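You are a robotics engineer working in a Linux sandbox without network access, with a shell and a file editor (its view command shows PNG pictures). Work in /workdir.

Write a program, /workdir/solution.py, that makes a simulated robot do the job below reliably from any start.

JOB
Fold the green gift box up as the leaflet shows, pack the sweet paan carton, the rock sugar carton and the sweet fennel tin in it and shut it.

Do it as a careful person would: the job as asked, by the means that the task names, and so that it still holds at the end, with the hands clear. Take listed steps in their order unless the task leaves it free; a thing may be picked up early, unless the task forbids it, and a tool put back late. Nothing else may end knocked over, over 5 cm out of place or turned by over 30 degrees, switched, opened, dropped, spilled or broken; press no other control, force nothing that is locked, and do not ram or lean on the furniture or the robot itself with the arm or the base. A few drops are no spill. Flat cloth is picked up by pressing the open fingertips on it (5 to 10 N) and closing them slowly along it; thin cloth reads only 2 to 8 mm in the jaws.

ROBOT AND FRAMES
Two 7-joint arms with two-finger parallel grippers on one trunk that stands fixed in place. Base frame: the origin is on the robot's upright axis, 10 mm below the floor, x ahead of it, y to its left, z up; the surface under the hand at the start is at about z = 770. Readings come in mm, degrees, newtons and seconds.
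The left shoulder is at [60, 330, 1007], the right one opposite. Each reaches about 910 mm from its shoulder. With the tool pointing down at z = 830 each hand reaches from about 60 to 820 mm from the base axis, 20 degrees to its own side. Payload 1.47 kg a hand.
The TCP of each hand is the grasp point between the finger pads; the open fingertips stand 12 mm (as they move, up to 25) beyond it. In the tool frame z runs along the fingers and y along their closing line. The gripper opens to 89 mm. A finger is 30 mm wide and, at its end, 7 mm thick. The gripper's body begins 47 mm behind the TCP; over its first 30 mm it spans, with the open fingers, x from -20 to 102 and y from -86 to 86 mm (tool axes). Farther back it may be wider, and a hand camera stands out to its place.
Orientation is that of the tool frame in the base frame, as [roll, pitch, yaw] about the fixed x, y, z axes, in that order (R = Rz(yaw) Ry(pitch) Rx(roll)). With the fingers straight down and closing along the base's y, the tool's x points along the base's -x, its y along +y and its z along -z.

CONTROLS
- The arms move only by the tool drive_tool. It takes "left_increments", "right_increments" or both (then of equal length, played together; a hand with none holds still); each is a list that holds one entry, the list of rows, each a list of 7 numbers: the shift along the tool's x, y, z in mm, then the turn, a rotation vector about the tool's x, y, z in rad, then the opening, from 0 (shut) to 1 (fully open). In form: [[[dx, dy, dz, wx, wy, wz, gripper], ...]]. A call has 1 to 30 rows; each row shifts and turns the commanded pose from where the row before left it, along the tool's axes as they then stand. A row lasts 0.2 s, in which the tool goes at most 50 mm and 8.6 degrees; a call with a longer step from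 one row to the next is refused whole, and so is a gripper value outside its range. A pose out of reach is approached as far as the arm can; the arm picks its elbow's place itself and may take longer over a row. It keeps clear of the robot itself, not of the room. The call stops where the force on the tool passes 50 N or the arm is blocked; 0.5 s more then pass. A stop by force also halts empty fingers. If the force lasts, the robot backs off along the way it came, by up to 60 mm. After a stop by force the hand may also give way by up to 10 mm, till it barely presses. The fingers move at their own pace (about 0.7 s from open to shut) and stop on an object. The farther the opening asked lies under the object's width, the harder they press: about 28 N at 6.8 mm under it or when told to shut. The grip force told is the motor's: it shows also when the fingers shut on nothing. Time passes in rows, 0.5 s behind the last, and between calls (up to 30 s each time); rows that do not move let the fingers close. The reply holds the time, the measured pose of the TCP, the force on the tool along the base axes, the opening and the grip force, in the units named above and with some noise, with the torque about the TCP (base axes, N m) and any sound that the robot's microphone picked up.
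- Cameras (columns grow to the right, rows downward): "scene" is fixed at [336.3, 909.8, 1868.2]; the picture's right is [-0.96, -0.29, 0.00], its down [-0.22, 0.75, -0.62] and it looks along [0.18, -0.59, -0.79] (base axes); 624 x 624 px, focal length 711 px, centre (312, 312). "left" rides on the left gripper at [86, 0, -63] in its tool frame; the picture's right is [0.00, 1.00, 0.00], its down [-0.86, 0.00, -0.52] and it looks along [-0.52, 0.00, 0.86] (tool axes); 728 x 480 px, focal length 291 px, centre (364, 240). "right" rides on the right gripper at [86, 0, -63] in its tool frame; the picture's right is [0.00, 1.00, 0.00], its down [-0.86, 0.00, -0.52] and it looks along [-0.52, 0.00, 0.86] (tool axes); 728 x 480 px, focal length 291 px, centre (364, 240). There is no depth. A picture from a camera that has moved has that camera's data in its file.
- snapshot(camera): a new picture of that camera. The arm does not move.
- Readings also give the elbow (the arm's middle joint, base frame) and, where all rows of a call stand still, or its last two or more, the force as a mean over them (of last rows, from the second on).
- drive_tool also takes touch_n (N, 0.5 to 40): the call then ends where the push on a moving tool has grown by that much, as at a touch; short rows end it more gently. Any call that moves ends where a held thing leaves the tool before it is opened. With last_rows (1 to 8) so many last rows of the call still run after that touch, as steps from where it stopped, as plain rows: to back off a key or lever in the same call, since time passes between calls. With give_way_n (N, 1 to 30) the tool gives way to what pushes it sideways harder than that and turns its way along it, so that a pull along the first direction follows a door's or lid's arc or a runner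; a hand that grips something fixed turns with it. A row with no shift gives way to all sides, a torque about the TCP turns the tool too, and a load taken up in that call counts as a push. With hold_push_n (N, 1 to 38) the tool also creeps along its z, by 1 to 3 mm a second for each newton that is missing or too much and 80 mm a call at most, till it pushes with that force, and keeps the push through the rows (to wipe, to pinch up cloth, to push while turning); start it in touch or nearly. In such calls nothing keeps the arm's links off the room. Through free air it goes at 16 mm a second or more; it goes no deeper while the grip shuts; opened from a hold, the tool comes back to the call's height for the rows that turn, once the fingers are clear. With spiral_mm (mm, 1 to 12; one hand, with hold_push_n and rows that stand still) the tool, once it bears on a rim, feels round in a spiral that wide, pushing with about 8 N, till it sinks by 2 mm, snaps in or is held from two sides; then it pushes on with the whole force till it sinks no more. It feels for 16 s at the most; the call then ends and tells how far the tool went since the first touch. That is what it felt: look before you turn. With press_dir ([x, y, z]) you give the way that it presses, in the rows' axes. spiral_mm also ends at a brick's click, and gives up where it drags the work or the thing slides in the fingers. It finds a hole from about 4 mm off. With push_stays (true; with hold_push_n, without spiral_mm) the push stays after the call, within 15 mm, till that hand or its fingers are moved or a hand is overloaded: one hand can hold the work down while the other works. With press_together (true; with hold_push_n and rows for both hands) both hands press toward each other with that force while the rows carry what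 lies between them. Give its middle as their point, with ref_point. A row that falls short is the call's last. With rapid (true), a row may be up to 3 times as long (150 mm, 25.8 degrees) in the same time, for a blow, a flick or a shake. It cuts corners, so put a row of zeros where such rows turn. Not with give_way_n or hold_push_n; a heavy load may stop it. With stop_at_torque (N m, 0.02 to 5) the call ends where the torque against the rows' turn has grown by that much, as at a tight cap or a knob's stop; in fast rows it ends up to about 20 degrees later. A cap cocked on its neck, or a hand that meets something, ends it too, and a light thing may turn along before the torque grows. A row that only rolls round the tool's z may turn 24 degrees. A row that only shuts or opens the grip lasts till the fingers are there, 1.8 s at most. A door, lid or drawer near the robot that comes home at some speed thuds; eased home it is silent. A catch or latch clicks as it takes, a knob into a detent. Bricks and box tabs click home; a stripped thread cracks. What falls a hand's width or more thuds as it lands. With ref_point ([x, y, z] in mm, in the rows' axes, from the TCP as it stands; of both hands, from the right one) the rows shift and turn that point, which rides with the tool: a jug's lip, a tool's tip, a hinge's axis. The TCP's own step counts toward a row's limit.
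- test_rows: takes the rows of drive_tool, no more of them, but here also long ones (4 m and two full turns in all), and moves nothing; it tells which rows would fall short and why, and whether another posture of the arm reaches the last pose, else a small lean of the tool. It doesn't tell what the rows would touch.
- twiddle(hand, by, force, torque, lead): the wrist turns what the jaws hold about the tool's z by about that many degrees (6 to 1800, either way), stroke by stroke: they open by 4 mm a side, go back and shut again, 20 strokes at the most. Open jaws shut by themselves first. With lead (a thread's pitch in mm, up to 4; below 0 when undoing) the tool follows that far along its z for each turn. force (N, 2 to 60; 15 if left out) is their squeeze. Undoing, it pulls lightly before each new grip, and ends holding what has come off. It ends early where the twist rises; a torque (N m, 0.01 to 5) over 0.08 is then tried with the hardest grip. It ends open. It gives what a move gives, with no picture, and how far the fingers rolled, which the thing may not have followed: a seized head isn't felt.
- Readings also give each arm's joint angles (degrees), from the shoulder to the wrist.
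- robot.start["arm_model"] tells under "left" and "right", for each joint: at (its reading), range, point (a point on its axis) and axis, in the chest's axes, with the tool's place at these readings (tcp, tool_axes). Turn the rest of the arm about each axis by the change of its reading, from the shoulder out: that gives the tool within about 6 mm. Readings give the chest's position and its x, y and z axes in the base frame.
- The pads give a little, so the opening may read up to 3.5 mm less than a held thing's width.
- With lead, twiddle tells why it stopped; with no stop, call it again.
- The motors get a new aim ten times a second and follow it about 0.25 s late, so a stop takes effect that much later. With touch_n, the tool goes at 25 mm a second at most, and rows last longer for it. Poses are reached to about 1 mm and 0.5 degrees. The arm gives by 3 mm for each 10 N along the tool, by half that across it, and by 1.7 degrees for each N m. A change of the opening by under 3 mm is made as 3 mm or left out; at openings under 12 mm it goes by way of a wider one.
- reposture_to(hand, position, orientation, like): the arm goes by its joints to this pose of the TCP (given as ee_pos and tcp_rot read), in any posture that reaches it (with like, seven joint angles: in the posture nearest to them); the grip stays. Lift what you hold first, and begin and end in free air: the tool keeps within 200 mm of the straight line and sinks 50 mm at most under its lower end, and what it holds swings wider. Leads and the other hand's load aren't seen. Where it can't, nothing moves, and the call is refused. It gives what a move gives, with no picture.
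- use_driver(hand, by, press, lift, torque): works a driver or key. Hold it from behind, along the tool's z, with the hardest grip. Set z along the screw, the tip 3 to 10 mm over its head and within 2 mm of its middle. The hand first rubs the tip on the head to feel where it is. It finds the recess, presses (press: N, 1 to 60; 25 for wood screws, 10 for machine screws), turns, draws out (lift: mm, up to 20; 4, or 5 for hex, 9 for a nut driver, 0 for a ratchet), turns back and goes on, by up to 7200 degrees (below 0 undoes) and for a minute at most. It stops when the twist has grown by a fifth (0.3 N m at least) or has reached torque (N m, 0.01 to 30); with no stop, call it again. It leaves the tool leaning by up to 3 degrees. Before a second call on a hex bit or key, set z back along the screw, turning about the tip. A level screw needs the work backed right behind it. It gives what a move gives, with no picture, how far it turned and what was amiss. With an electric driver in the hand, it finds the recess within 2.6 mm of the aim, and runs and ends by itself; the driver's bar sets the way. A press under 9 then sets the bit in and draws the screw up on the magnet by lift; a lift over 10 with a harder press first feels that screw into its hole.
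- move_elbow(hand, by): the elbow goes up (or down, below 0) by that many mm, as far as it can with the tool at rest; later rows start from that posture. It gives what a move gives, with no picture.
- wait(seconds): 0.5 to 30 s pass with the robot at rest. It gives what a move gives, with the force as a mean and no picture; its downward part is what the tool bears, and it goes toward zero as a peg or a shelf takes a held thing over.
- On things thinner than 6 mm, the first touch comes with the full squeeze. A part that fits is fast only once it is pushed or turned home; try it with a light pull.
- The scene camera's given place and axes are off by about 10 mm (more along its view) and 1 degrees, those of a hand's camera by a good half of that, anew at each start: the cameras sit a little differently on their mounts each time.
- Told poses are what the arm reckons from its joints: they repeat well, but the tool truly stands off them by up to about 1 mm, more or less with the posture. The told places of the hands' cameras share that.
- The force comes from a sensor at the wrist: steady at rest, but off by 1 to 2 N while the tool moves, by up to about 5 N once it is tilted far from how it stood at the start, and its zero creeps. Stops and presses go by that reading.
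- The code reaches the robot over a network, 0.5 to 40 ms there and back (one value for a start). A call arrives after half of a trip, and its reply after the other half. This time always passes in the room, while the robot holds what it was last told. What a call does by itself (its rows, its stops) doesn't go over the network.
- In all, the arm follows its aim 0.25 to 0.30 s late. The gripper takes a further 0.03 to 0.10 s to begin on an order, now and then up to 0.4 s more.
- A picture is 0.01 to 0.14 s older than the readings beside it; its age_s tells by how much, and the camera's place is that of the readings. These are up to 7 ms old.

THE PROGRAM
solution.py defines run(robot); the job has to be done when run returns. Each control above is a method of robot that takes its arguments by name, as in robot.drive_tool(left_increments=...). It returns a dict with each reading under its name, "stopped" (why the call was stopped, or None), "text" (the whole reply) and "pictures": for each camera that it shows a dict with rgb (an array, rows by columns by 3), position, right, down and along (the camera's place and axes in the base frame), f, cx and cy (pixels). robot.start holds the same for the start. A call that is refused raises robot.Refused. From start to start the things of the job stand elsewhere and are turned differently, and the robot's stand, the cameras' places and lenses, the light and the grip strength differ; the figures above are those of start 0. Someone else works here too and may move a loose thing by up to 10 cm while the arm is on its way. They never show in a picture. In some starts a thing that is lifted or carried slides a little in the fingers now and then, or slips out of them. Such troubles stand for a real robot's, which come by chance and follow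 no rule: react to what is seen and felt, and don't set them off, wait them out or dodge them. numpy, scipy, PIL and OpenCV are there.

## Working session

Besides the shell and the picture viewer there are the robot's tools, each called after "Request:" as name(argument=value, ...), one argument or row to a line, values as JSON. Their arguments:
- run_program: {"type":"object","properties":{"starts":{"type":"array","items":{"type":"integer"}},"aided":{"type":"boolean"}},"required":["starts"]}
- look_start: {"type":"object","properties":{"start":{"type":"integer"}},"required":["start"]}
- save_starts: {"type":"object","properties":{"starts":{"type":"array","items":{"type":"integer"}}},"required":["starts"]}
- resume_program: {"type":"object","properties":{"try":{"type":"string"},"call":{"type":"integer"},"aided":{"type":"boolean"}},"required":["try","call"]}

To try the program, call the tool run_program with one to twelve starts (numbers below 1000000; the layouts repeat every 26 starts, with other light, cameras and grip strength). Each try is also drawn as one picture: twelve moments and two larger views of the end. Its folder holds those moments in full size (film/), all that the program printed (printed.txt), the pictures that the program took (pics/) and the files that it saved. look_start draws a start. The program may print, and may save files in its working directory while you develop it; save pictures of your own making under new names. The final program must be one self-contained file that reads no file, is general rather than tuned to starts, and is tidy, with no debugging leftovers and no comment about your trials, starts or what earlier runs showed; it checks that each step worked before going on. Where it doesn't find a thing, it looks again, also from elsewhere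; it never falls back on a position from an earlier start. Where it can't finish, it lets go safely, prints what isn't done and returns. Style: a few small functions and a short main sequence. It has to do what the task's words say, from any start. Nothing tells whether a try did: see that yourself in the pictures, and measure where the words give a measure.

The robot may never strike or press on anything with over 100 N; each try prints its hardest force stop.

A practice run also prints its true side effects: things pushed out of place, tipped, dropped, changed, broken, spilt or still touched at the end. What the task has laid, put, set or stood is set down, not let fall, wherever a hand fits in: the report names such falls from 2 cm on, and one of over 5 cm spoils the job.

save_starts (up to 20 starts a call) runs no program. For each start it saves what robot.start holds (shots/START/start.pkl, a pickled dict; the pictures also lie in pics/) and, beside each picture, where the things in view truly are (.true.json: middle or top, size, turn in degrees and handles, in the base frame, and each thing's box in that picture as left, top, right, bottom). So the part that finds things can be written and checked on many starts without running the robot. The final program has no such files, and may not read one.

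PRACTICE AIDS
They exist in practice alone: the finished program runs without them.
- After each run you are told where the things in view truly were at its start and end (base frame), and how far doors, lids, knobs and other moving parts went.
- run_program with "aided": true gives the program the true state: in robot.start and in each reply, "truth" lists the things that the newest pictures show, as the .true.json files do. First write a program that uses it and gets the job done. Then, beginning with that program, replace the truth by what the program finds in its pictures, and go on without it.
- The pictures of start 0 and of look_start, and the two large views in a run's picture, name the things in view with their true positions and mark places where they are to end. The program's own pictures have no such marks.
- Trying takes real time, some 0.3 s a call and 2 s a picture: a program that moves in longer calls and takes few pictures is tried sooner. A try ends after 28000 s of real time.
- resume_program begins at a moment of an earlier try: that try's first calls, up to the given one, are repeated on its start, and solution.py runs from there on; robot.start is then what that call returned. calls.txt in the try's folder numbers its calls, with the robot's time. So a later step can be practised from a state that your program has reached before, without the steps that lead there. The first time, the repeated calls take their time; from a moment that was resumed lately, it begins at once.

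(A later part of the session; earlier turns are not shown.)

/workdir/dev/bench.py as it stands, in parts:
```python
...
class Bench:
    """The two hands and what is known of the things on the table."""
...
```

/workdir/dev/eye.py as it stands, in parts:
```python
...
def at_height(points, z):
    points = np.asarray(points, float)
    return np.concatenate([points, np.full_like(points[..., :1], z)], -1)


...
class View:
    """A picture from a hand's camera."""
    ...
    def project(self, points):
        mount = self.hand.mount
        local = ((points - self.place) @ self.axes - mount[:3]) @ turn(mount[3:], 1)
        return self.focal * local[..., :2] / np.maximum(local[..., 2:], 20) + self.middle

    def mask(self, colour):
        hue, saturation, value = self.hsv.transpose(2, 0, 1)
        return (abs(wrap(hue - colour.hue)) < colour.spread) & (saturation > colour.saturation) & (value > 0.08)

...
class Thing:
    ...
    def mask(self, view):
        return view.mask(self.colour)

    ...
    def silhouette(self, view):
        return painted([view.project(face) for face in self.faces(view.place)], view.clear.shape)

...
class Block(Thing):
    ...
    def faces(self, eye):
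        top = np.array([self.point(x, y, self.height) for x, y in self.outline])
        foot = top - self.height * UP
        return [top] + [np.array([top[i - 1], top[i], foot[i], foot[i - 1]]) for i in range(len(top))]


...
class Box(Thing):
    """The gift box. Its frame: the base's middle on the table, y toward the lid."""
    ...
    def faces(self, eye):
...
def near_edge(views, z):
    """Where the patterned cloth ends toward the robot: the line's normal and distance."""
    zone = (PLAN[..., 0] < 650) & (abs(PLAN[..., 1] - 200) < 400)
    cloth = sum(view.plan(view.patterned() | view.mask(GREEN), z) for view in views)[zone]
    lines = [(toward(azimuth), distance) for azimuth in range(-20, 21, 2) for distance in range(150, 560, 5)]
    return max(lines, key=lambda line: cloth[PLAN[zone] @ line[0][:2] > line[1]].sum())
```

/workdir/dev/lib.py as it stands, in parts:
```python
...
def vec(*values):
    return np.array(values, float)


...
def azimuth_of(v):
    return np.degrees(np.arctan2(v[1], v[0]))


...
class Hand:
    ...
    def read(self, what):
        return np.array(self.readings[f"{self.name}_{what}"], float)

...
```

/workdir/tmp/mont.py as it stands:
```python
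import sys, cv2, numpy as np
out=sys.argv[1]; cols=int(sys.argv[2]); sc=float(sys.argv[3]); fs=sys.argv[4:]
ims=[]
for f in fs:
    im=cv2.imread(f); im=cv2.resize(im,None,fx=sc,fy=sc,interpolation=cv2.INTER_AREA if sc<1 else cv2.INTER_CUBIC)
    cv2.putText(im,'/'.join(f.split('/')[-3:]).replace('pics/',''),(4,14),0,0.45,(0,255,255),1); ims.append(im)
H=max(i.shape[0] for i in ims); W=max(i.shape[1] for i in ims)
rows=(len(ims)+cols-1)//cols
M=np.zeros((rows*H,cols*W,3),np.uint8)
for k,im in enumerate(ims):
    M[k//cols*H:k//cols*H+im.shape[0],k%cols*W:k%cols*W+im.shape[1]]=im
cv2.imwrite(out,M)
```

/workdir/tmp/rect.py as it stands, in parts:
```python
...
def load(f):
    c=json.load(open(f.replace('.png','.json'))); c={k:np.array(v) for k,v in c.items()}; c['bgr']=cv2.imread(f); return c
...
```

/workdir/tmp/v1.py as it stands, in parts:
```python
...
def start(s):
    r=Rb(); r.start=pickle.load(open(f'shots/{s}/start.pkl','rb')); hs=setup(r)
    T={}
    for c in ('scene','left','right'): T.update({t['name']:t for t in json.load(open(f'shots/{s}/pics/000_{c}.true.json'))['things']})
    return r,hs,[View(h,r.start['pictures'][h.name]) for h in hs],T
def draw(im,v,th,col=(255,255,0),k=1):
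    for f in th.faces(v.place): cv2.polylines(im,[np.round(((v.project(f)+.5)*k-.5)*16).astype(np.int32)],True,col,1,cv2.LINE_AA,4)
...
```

View /workdir/tmp/m.png

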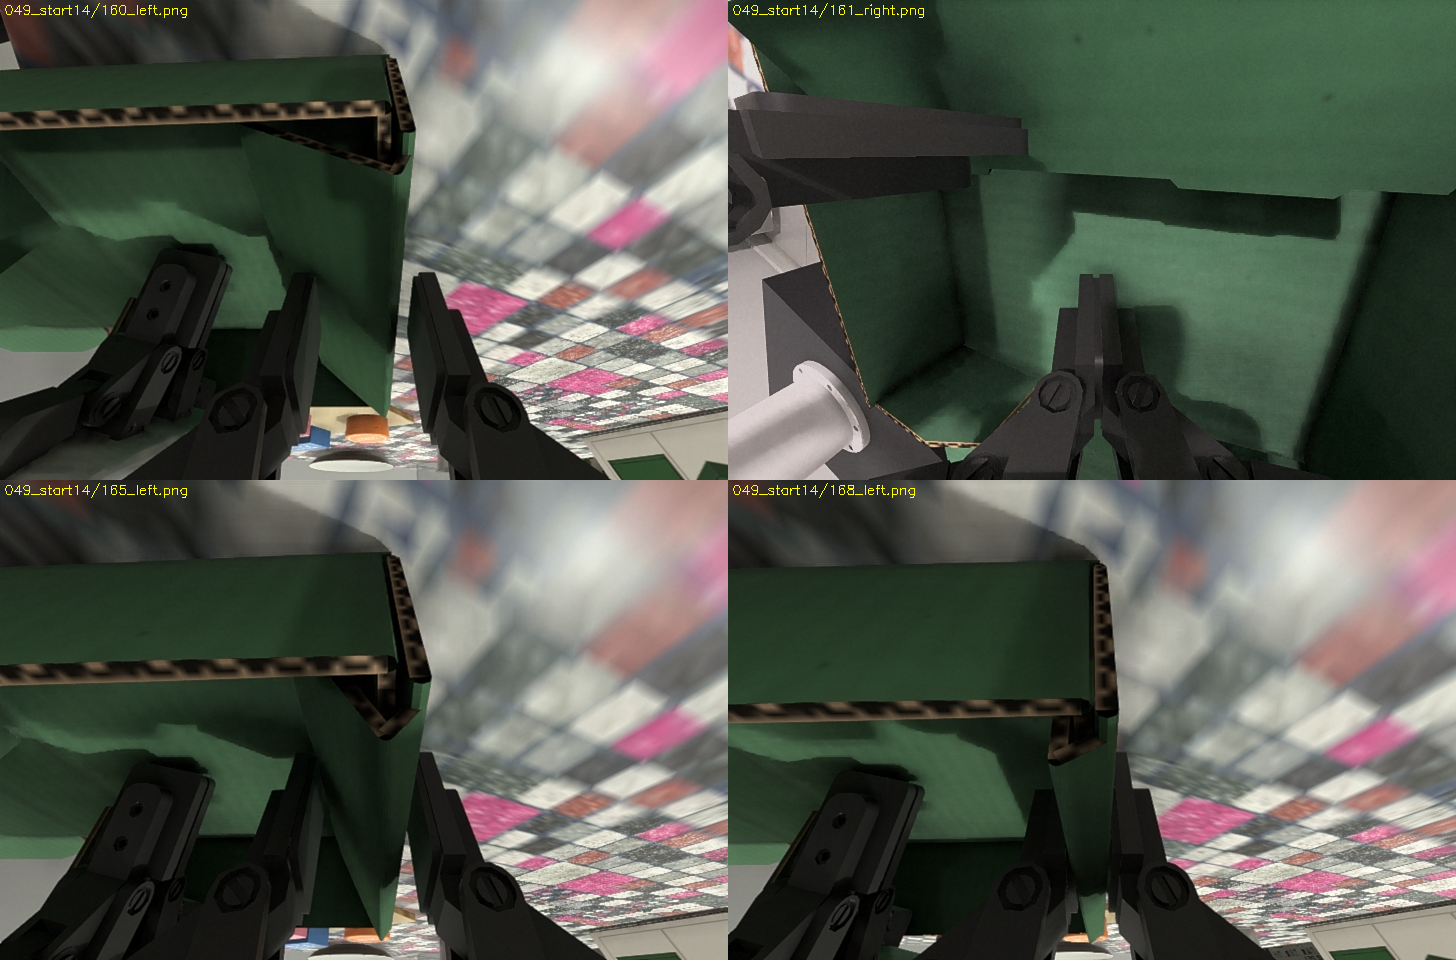

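```bash
cd /workdir && head -12 runs/048_start10/printed.txt | cut -c1-200; cat tmp/v1.py; ls runs/048_start10/pics | head -20;  python3 tmp/mont.py tmp/m.png 2 1 $(ls runs/048_start10/pics/*.png | grep -v scene| head -4)
```

```text
== find_things 0.0
reposture left [  51.3  -19.4  -13.8  114.8   -4.5   84.1 -141.3]
reposture right [  66.3  -18.2  -38.   123.9  -11.8   70.9 -146.2]
11s SEE gift box 1.00 [0, 0] [586.4 129.2 753.1] 4.5 err[ 1.4 -2.8] 0.5 | [585, 132, 756] y4 t0
11s SEE sweets boa 0.52  [ 591.6 -186.8  753.1] 306.7 err[ 1.6 -1.8] -0.3 | 
edge -2.0 420
== calibrate 11.4
21s touch l[582.7 168.1 757.1] F[-0.6  0.6  6.5] 
{'name': 'green gift box', 'centre': [585.0, 132.0, 756.0], 'size': [163.0, 143.0, 3.0], 'yaw': 4.0, 'tilt': 0, 'foot_top_z': [754.0, 757.0]}
38s SEE gift box 0.99 [0, 0, 0, 0] [585.  130.7 754.1] 4.4 err[-0.  -1.3] 0.4 | 
mounts [ 3.1 -0.7  0.3 -0.3  0.3 -0.5] [-5.3  1.9 -5.7 -0.3  0.2  0.4] 0.19367519646422568 0.5523804793619775
== turn_lengthwise 38.3
import sys,json,time; sys.path.insert(0,'/workdir')
src=''.join(open(f'/workdir/dev/{n}.py').read() for n in ('lib','arms','dbg','eye')); exec(src)
class Rb: pass
def start(s):
    r=Rb(); r.start=pickle.load(open(f'shots/{s}/start.pkl','rb')); hs=setup(r)
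    T={}
    for c in ('scene','left','right'): T.update({t['name']:t for t in json.load(open(f'shots/{s}/pics/000_{c}.true.json'))['things']})
    return r,hs,[View(h,r.start['pictures'][h.name]) for h in hs],T
def draw(im,v,th,col=(255,255,0),k=1):
    for f in th.faces(v.place): cv2.polylines(im,[np.round(((v.project(f)+.5)*k-.5)*16).astype(np.int32)],True,col,1,cv2.LINE_AA,4)
if __name__=='__main__':
  ims=[]
  for s in range(26):
    r,hs,vs,T=start(s); t=T['green gift box']; t0=time.time()
    b=Box(); b.state['z']=765; m=b.search(vs); sh=b.fit(vs,dict(x=30,y=30,z=10,yaw=10),hs)
    bd=Board('b',TAN,mirrored((100,-80),(100,80)),8); bd.state['z']=b.state['z']; mb=bd.search(vs); tb=T.get('sweets board')
    n,d=near_edge(vs,b.state['z'])
    print(s,f'{m:.2f} {sh:.2f} bl{b.bleed:.1f} rms{b.rms:.2f}',b.centre+1.5*UP-t['centre'],f"{wrap(b.yaw-t['yaw']):.1f}",hs[0].mount,f'bd {mb:.2f}',tb and (bd.centre[:2]-tb['centre'][:2],wrap(bd.yaw-tb['yaw'],180)).__repr__()[7:],round(azimuth_of(n)),d,f'{time.time()-t0:.0f}s')
    im=np.ascontiguousarray(r.start['pictures']['left']['rgb']); draw(im,vs[0],b); draw(im,vs[0],bd)
    p=vs[0].project(np.array([n*d+b.state['z']*UP+k*np.cross(UP,n) for k in (-200,600)])).astype(int); cv2.line(im,tuple(p[0]),tuple(p[1]),(0,255,255),2)
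    ims.append(cv2.resize(im[:330,:,::-1],None,fx=.42,fy=.42,interpolation=cv2.INTER_AREA))
  ims+=[ims[0]*0]*4
  cv2.imwrite('tmp/m.jpg',np.vstack([np.hstack(ims[i:i+5]) for i in range(0,30,5)]))
000_left.json
000_left.png
000_right.json
000_right.png
000_scene.json
000_scene.png
007_left.json
007_left.png
008_right.json
008_right.png
017_left.json
017_left.png
019_left.json
019_left.png
022_left.json
022_left.png
026_right.json
026_right.png
038_left.json
038_left.png
```

View /workdir/tmp/m.png

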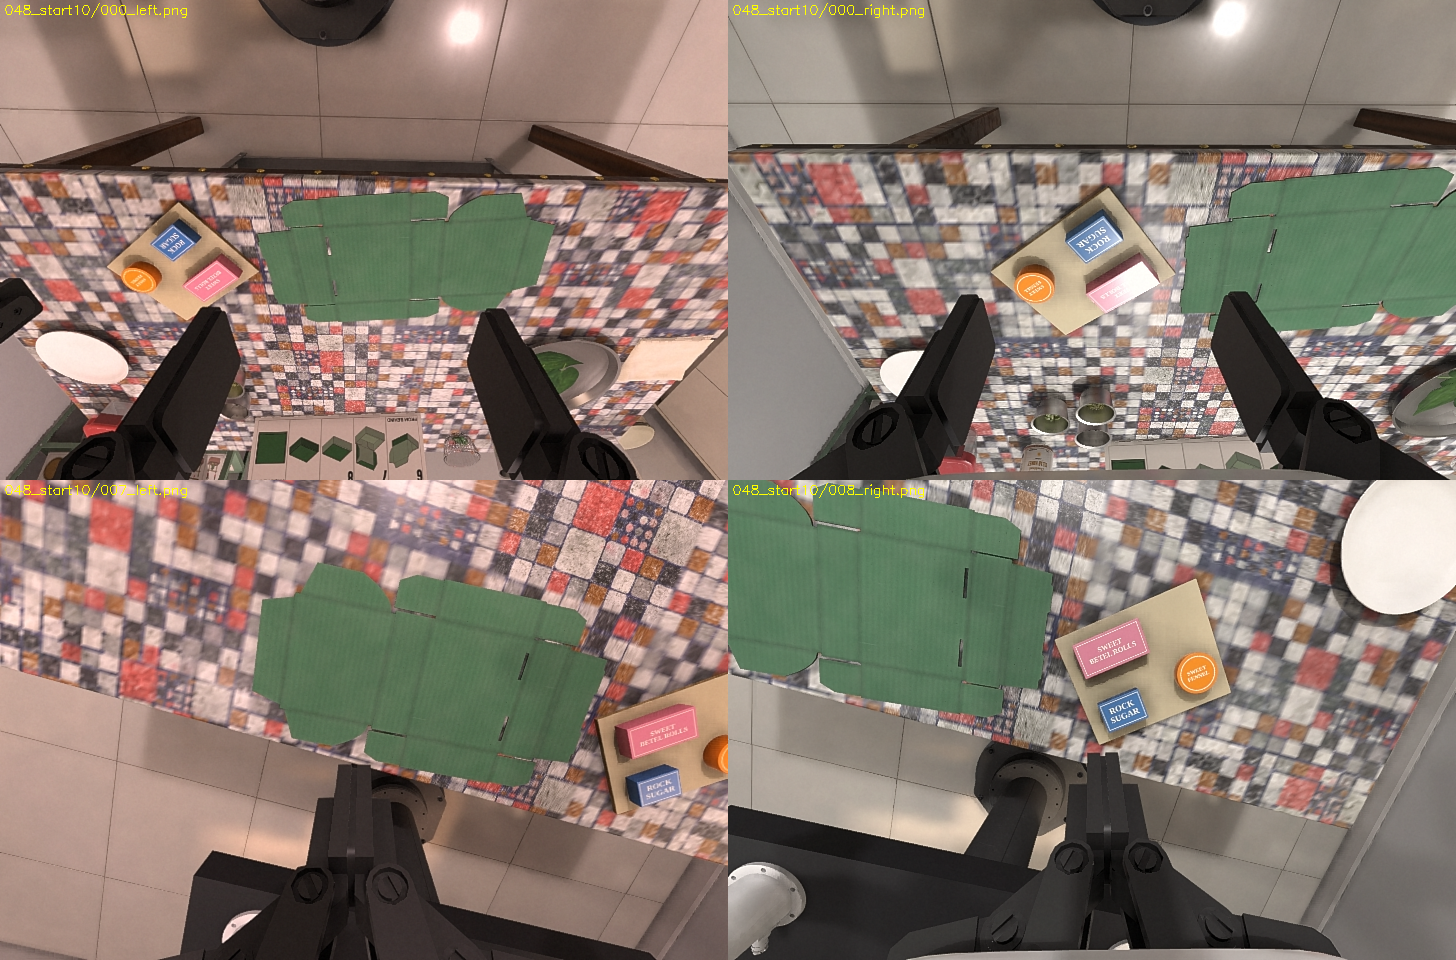

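```bash
cd /workdir && cat > tmp/v5.py <<'E'
exec(open('tmp/v1.py').read().split("if __name__")[0]); import builtins,glob; P=builtins.print
from PIL import Image
def pic(f):
    p=json.load(open(f[:-4]+'.json')); p['rgb']=np.array(Image.open(f).convert('RGB')); return p
def looks(d):
    f=open(glob.glob(d+'/**/looks.pkl',recursive=True)[0],'rb'); out=[]
    while True:
        try: out.append(pickle.load(f))
        except EOFError: return out
def views_of(d,lk):
    import copy
    r,hs,vs,T=start(int(d.split('start')[1])%26); out=[]
    idx=[(f,json.load(open(f[:-4]+'.json'))['position']) for f in sorted(glob.glob(d+'/pics/*t.png'))]
    for k,m in lk[3]:
        f=min(idx,key=lambda e:np.linalg.norm(vec(*e[1])-k['position']))[0]
        h=copy.copy(hs[k['hand']=='right']); h.mount=m; h.readings=dict(h.readings); h.readings[h.name+'_width']=k['opening']; p=pic(f); v=View(h,p); v.rgb=p['rgb']; v.file=f; out.append(v)
    return out
if __name__=='__main__':
  ims=[]
  for d in ('runs/048_start10','runs/048_start14','runs/048_start23','runs/048_start3','runs/047_start1','runs/046_start9'):
    lk=looks(d)[0]; vs=views_of(d,lk); z=lk[1]['z']
    n,dd=near_edge(vs,z); P(d,azimuth_of(n),dd)
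    G=np.stack(np.meshgrid(np.arange(250,550,1.),np.arange(-200,600,1.)),-1)
    px=vs[0].project(at_height(G,z)).astype(np.float32); im=cv2.remap(vs[0].rgb,px[...,0],px[...,1],1)
    im[abs(G@n[:2]-dd)<.7]=(255,255,0); ims.append(im)
  cv2.imwrite('tmp/m.jpg',np.hstack(ims)[...,::-1])
E
python3 tmp/v5.py
```

```text
runs/048_start10 -2.0 430
runs/048_start14 4.0 410
runs/048_start23 2.0 390
runs/048_start3 0.0 310
runs/047_start1 2.0 395Traceback (most recent call last):
  File "/workdir/tmp/v5.py", line 21, in <module>
    lk=looks(d)[0]; vs=views_of(d,lk); z=lk[1]['z']
       ~~~~~^^^
  File "/workdir/tmp/v5.py", line 6, in looks
    f=open(glob.glob(d+'/**/looks.pkl',recursive=True)[0],'rb'); out=[]
           ~~~~~~~~~~~~~~~~~~~~~~~~~~~~~~~~~~~~~~~~~~~^^^
IndexError: list index out of range
```

View /workdir/tmp/m.jpg

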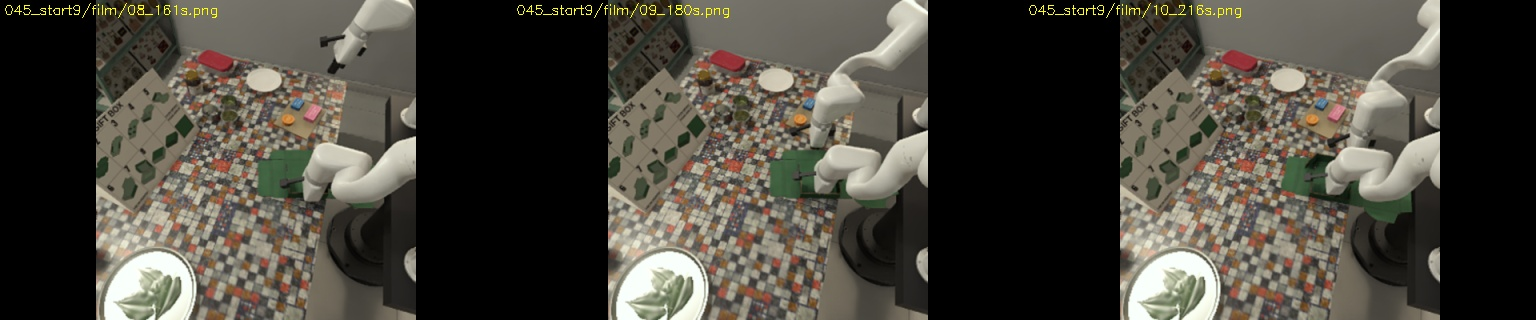

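```bash
cd /workdir && sed -i "s/,'runs\/046_start9'//" tmp/v5.py && python3 tmp/v5.py >/dev/null; grep -h "^edge" runs/048_start{10,14,23,3}/printed.txt runs/047*/printed.txt
```

```text
edge -2.0 420
edge 2.0 380
edge 2.0 380
edge 0.0 310
edge 2.0 380
```

View /workdir/tmp/m.jpg

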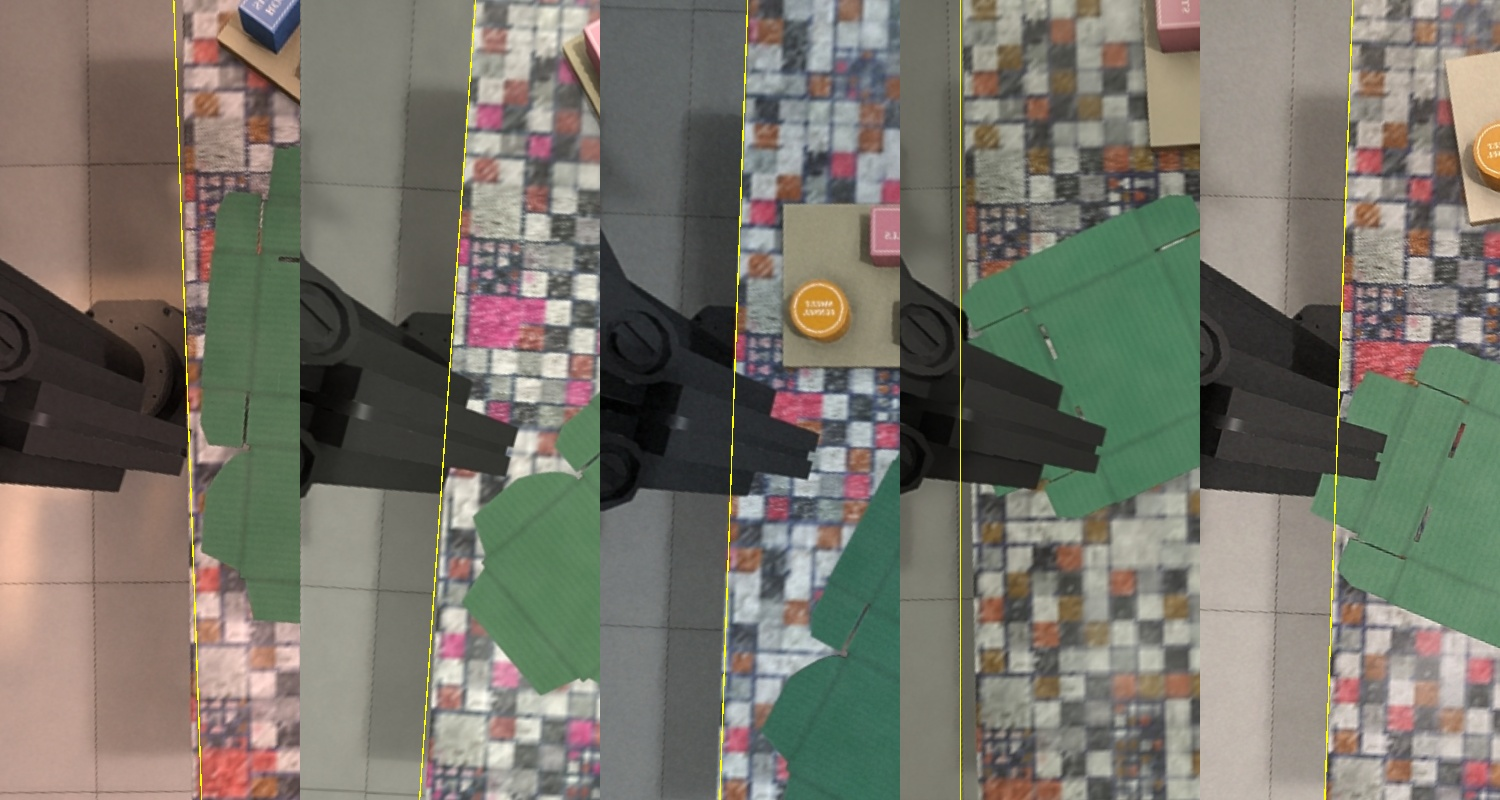

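```bash
cd /workdir && grep -n "== pack" -A22 runs/048_start3/printed.txt | cut -c1-170; grep -n "== pack" -A32 runs/047_start1/printed.txt | cut -c1-190; cat > tmp/v6.py <<'E'
exec(open('tmp/v5.py').read().split("\nif __name__")[0]); exec(open('dev/bench.py').read())
ims=[]
for d in sys.argv[1:]:
    for lk in looks(d):
        if 'carton' not in lk[0] and 'tin' not in lk[0]: continue
        r,hs,_,_=start(0); b=Bench(r); s=next(s for s in b.sweets if s.name==lk[0]); s.state=dict(lk[1]); v=views_of(d,lk)[0]
        c=v.project(s.centre).astype(int); c=np.clip(c,90,[728-90,480-90])
        im=v.rgb.copy(); m=(s.mask(v)[...,None]*np.uint8([255,255,255])).copy(); draw(m,v,s,(255,0,0))
        ims.append(np.vstack([x[c[1]-90:c[1]+90,c[0]-90:c[0]+90] for x in (im,m)]))
ims+=[ims[0]*0]*(-len(ims)%9)
cv2.imwrite('tmp/m.jpg',np.vstack([np.hstack(ims[i:i+9]) for i in range(0,len(ims),9)])[...,::-1])
E
python3 tmp/v6.py runs/048_start3 runs/047_start1
```

```text
84:== pack 472.7
85-match 0.75 15 475s SEE sweet paan 0.98  [ 532.7 -187.   769.6] 266.8 err[-1.3  1. ] -1.2 | 
86-484s grip 7.2 r[ 533.2 -186.4  776.6] F[0.1 0.8 0.7] w45.6 
87-492s set 6.7 r[460.3 165.9 771.8] F[0.  0.8 0.9] w45.6 
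88-500s SEE gift box 0.62 [0, 0] [499.7 168.5 761.6] 8.9 err[-0.3  0.5] -1.1 f90 t87 i92 b40 l-2 f50 rs89 rw89 ls92 lw93 | 
89-500s SEE gift box 0.32 [472, 4561] [465.8 294.7 761.6] 199.8 err[-34.2 126.7] 9.8 f91 t87 i92 b39 l-3 f48 rs90 rw92 ls88 lw89 | 
90-505s SEE gift box 0.82 [0, 0] [499.5 169.5 761.6] 9.2 err[-0.5  1.5] -0.8 f90 t87 i92 b42 l-2 f48 rs91 rw89 ls93 lw89 | 
91-match 0.68 15 507s SEE rock sugar 0.57  [ 613.5 -208.2  769.6] 176.1 err[-2.5 -1.2] 88.1 | 
92-match 0.70 70 510s SEE rock sugar 0.79  [ 613.6 -203.7  769.6] 176.9 err[-2.4  3.3] 88.9 | 
93-   !! ['left hand out of reach, approached as far as the arm can: row 17 (row 17: the arm is stretched; short by 9.0 mm and 0.0 degrees)']
94-   !! ['left hand out of reach, approached as far as the arm can: row 3 (row 3: the arm is stretched; short by 6.0 mm and 0.0 degrees)']
95-   !! ['left hand out of reach, approached as far as the arm can: row 1 (row 1: the arm is stretched; short by 9.0 mm and 0.0 degrees)']
96-   !! ['right hand out of reach, approached as far as the arm can: row 9 (row 9: the arm would meet the other arm; short by 8.0 mm and 0.0 degrees)']
97-match 0.57 15 522s SEE rock sugar 0.40  [ 613.8 -205.5  769.6] 179.0 err[-2.2  1.5] -89.0 | 
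98-   !! ['right hand out of reach, approached as far as the arm can: row 1 (row 1: the arm would meet the other arm; short by 12.0 mm and 7.0 degrees)']
99-reposture right [ -1.4  13.3  12.9 103.5  -2.2  59.9  -1.5]
100-Stopped: it found no way there; nothing moved. Not done: pack, shut
101-   !! ['left hand out of reach, approached as far as the arm can: row 1 (row 1: the arm is stretched; short by 18.0 mm and 0.0 degrees)']
102-   !! ['right hand out of reach, approached as far as the arm can: row 2 (row 2: the arm would meet the other arm; short by 4.0 mm and 0.0 degrees)']
83:== pack 485.4
84-match 0.64 15 488s SEE sweet paan 0.71  [ 632.2 -114.8  769.2] 351.8 err[0.2 0.2] -0.2 | 
85-496s grip 6.7 r[ 631.1 -115.8  776.5] F[ 0.1 -0.3  0.2] w45.5 
86-504s set 6.5 r[460.3 159.8 772.3] F[ 0.  -0.6 -0.6] w45.5 
87-512s SEE gift box 0.81 [0, 0] [499.2 165.2 761.2] 10.3 err[-0.8 -0.8] 0.3 f90 t89 i92 b38 l-1 f50 rs91 rw93 ls91 lw89 | [500, 166, 763] y10 t0
88-match 0.81 15 514s SEE rock sugar 0.92  [657.4 -35.8 769.2] 262.9 err[-0.6  0.2] -89.1 | 
89-526s grip 5.5 l[658.3 -35.7 776.8] F[ 0.2 -0.3 -0.3] w58.1 
90-533s set 6.4 l[522.8 202.7 773.3] F[ 0.  -0.5 -0.7] w58.1 
91-reposture right [  6.6  -0.1  32.2 117.6  -9.8  46.6  29.7]
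92-544s SEE gift box 0.82 [0, 0] [499.3 165.  761.2] 10.3 err[-0.7 -1. ] 0.3 f90 t89 i92 b38 l-1 f50 rs91 rw93 ls91 lw89 | 
93-reposture right [  7.8  34.9  25.6  76.3 -15.1  72.1  18.8]
94-match 0.69 15 549s SEE sweet fenn 0.87  [549.9 -30.9 769.2] 331.0 err[-0.1 -0.9] -21.0 | 
95-557s grip 17.7 r[550.1 -30.6 776.3] F[ 0.  -0.9 -0.1] w53.2 
96-566s set 17.7 r[532.2 148.7 771.5] F[ 0.  -0.2 -0.2] w53.2 
97-573s SEE gift box 0.82 [0, 0] [499.4 164.5 761.2] 10.3 err[-0.6 -1.5] 0.3 f90 t93 i95 b38 l-1 f49 rs92 rw93 ls91 lw89 | 
98-== shut 573.1
99-589s up l[493.9 196.9 846. ] F[ 0.  -0.3  2. ] r[510.7  90.9 809.9] F[-0.1 -1.5  7.8] Bwall:90 lid:51
100-596s tucked l[495.7 192.1 835.1] F[-1.5  2.1  4.7] r[513.   88.1 813.2] F[-0.5 -4.  -0.2] Bwall:89 RBear:90 flap:94 lid:66
101-598s in l[496.4 188.5 828.9] F[-7.2  3.7 16.4] r[513.   88.4 813.4] F[ 1.2 -2.9 -0.4] Bwall:90 flap:97 lid:72
102-609s home l[498.2 189.8 828.5] F[-2.3  1.9 14.3] Bwall:88 [502, 165, 763] y10 t0 flap:92 lid:75
103-615s SEE gift box 0.64 [7589, 6041] [501.5 163.8 761.2] 9.9 err[-0.5 -1.2] -0.1 f90 t93 i95 b88 l90 f88 rs92 rw93 ls91 lw89 | Bwall:50 flap:55 lid:44
104-615s SEE gift box 0.11 [5519, 0] [326.2  46.9 761.2] 189.5 err[-175.8 -118.1] -0.5 f90 t93 i95 b90 l92 f88 rs92 rw93 ls91 lw89 | 
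105-620s SEE gift box 0.70 [5795, 4063] [501.3 162.7 761.2] 11.3 err[-0.7 -2.3] 1.3 f89 t93 i95 b88 l90 f88 rs94 rw93 ls91 lw89 | 
106-reposture left [  5.7 -29.1 -25.2 142.7 -14.9  46.7   4.9]
107-626s SEE gift box 0.76 [2736, 0] [501.9 166.1 761.2] 9.7 err[-0.1  1.1] -0.3 f87 t94 i95 b87 l90 f88 rs89 rw93 ls90 lw89 | 
108-Stopped: the lid doesn't stay shut. Not done: shut
```

View /workdir/tmp/m.jpg

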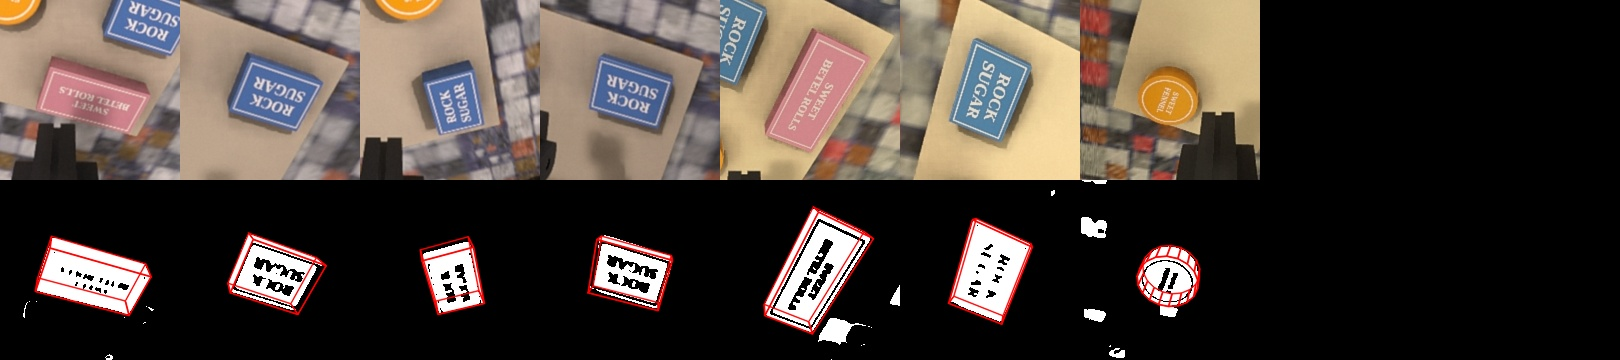

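```bash
cd /workdir && cat > tmp/v7.py <<'E'
exec(open('tmp/v5.py').read().split("\nif __name__")[0]); exec(open('dev/bench.py').read())
ims=[]
for a in sys.argv[1:]:
    d,t=a.split('@'); d='runs/'+d
    lk=min((l for l in looks(d) if l[0]=='gift box'),key=lambda l:abs(l[5]-float(t)))
    b=Box(); b.state=dict(lk[1]); b.on_its_back=lk[2]
    for v in views_of(d,lk):
        k=2; im=v.rgb.copy(); m=b.mask(v); im=cv2.resize(im,None,fx=k,fy=k,interpolation=cv2.INTER_CUBIC)
        for mm,col in ((m,(255,0,255)),(b.silhouette(v),(255,255,0))):
            cs,_=cv2.findContours(cv2.resize(mm.astype(np.uint8),None,fx=k,fy=k,interpolation=0),cv2.RETR_LIST,1); cv2.drawContours(im,cs,-1,col,1)
        p=np.vstack([v.project(f) for f in b.faces(v.place)]); c=((p.min(0)+p.max(0))/2).astype(int); c=np.clip(c,[190,140],[728-190,480-140])*k
        ims.append(im[c[1]-280:c[1]+280,c[0]-380:c[0]+380])
cv2.imwrite('tmp/m.jpg',np.vstack([np.hstack(ims[i:i+2]) for i in range(0,len(ims),2)])[...,::-1],[1,92])
E
python3 tmp/v7.py 048_start3@500 047_start1@573
```

```text
(no output)
```

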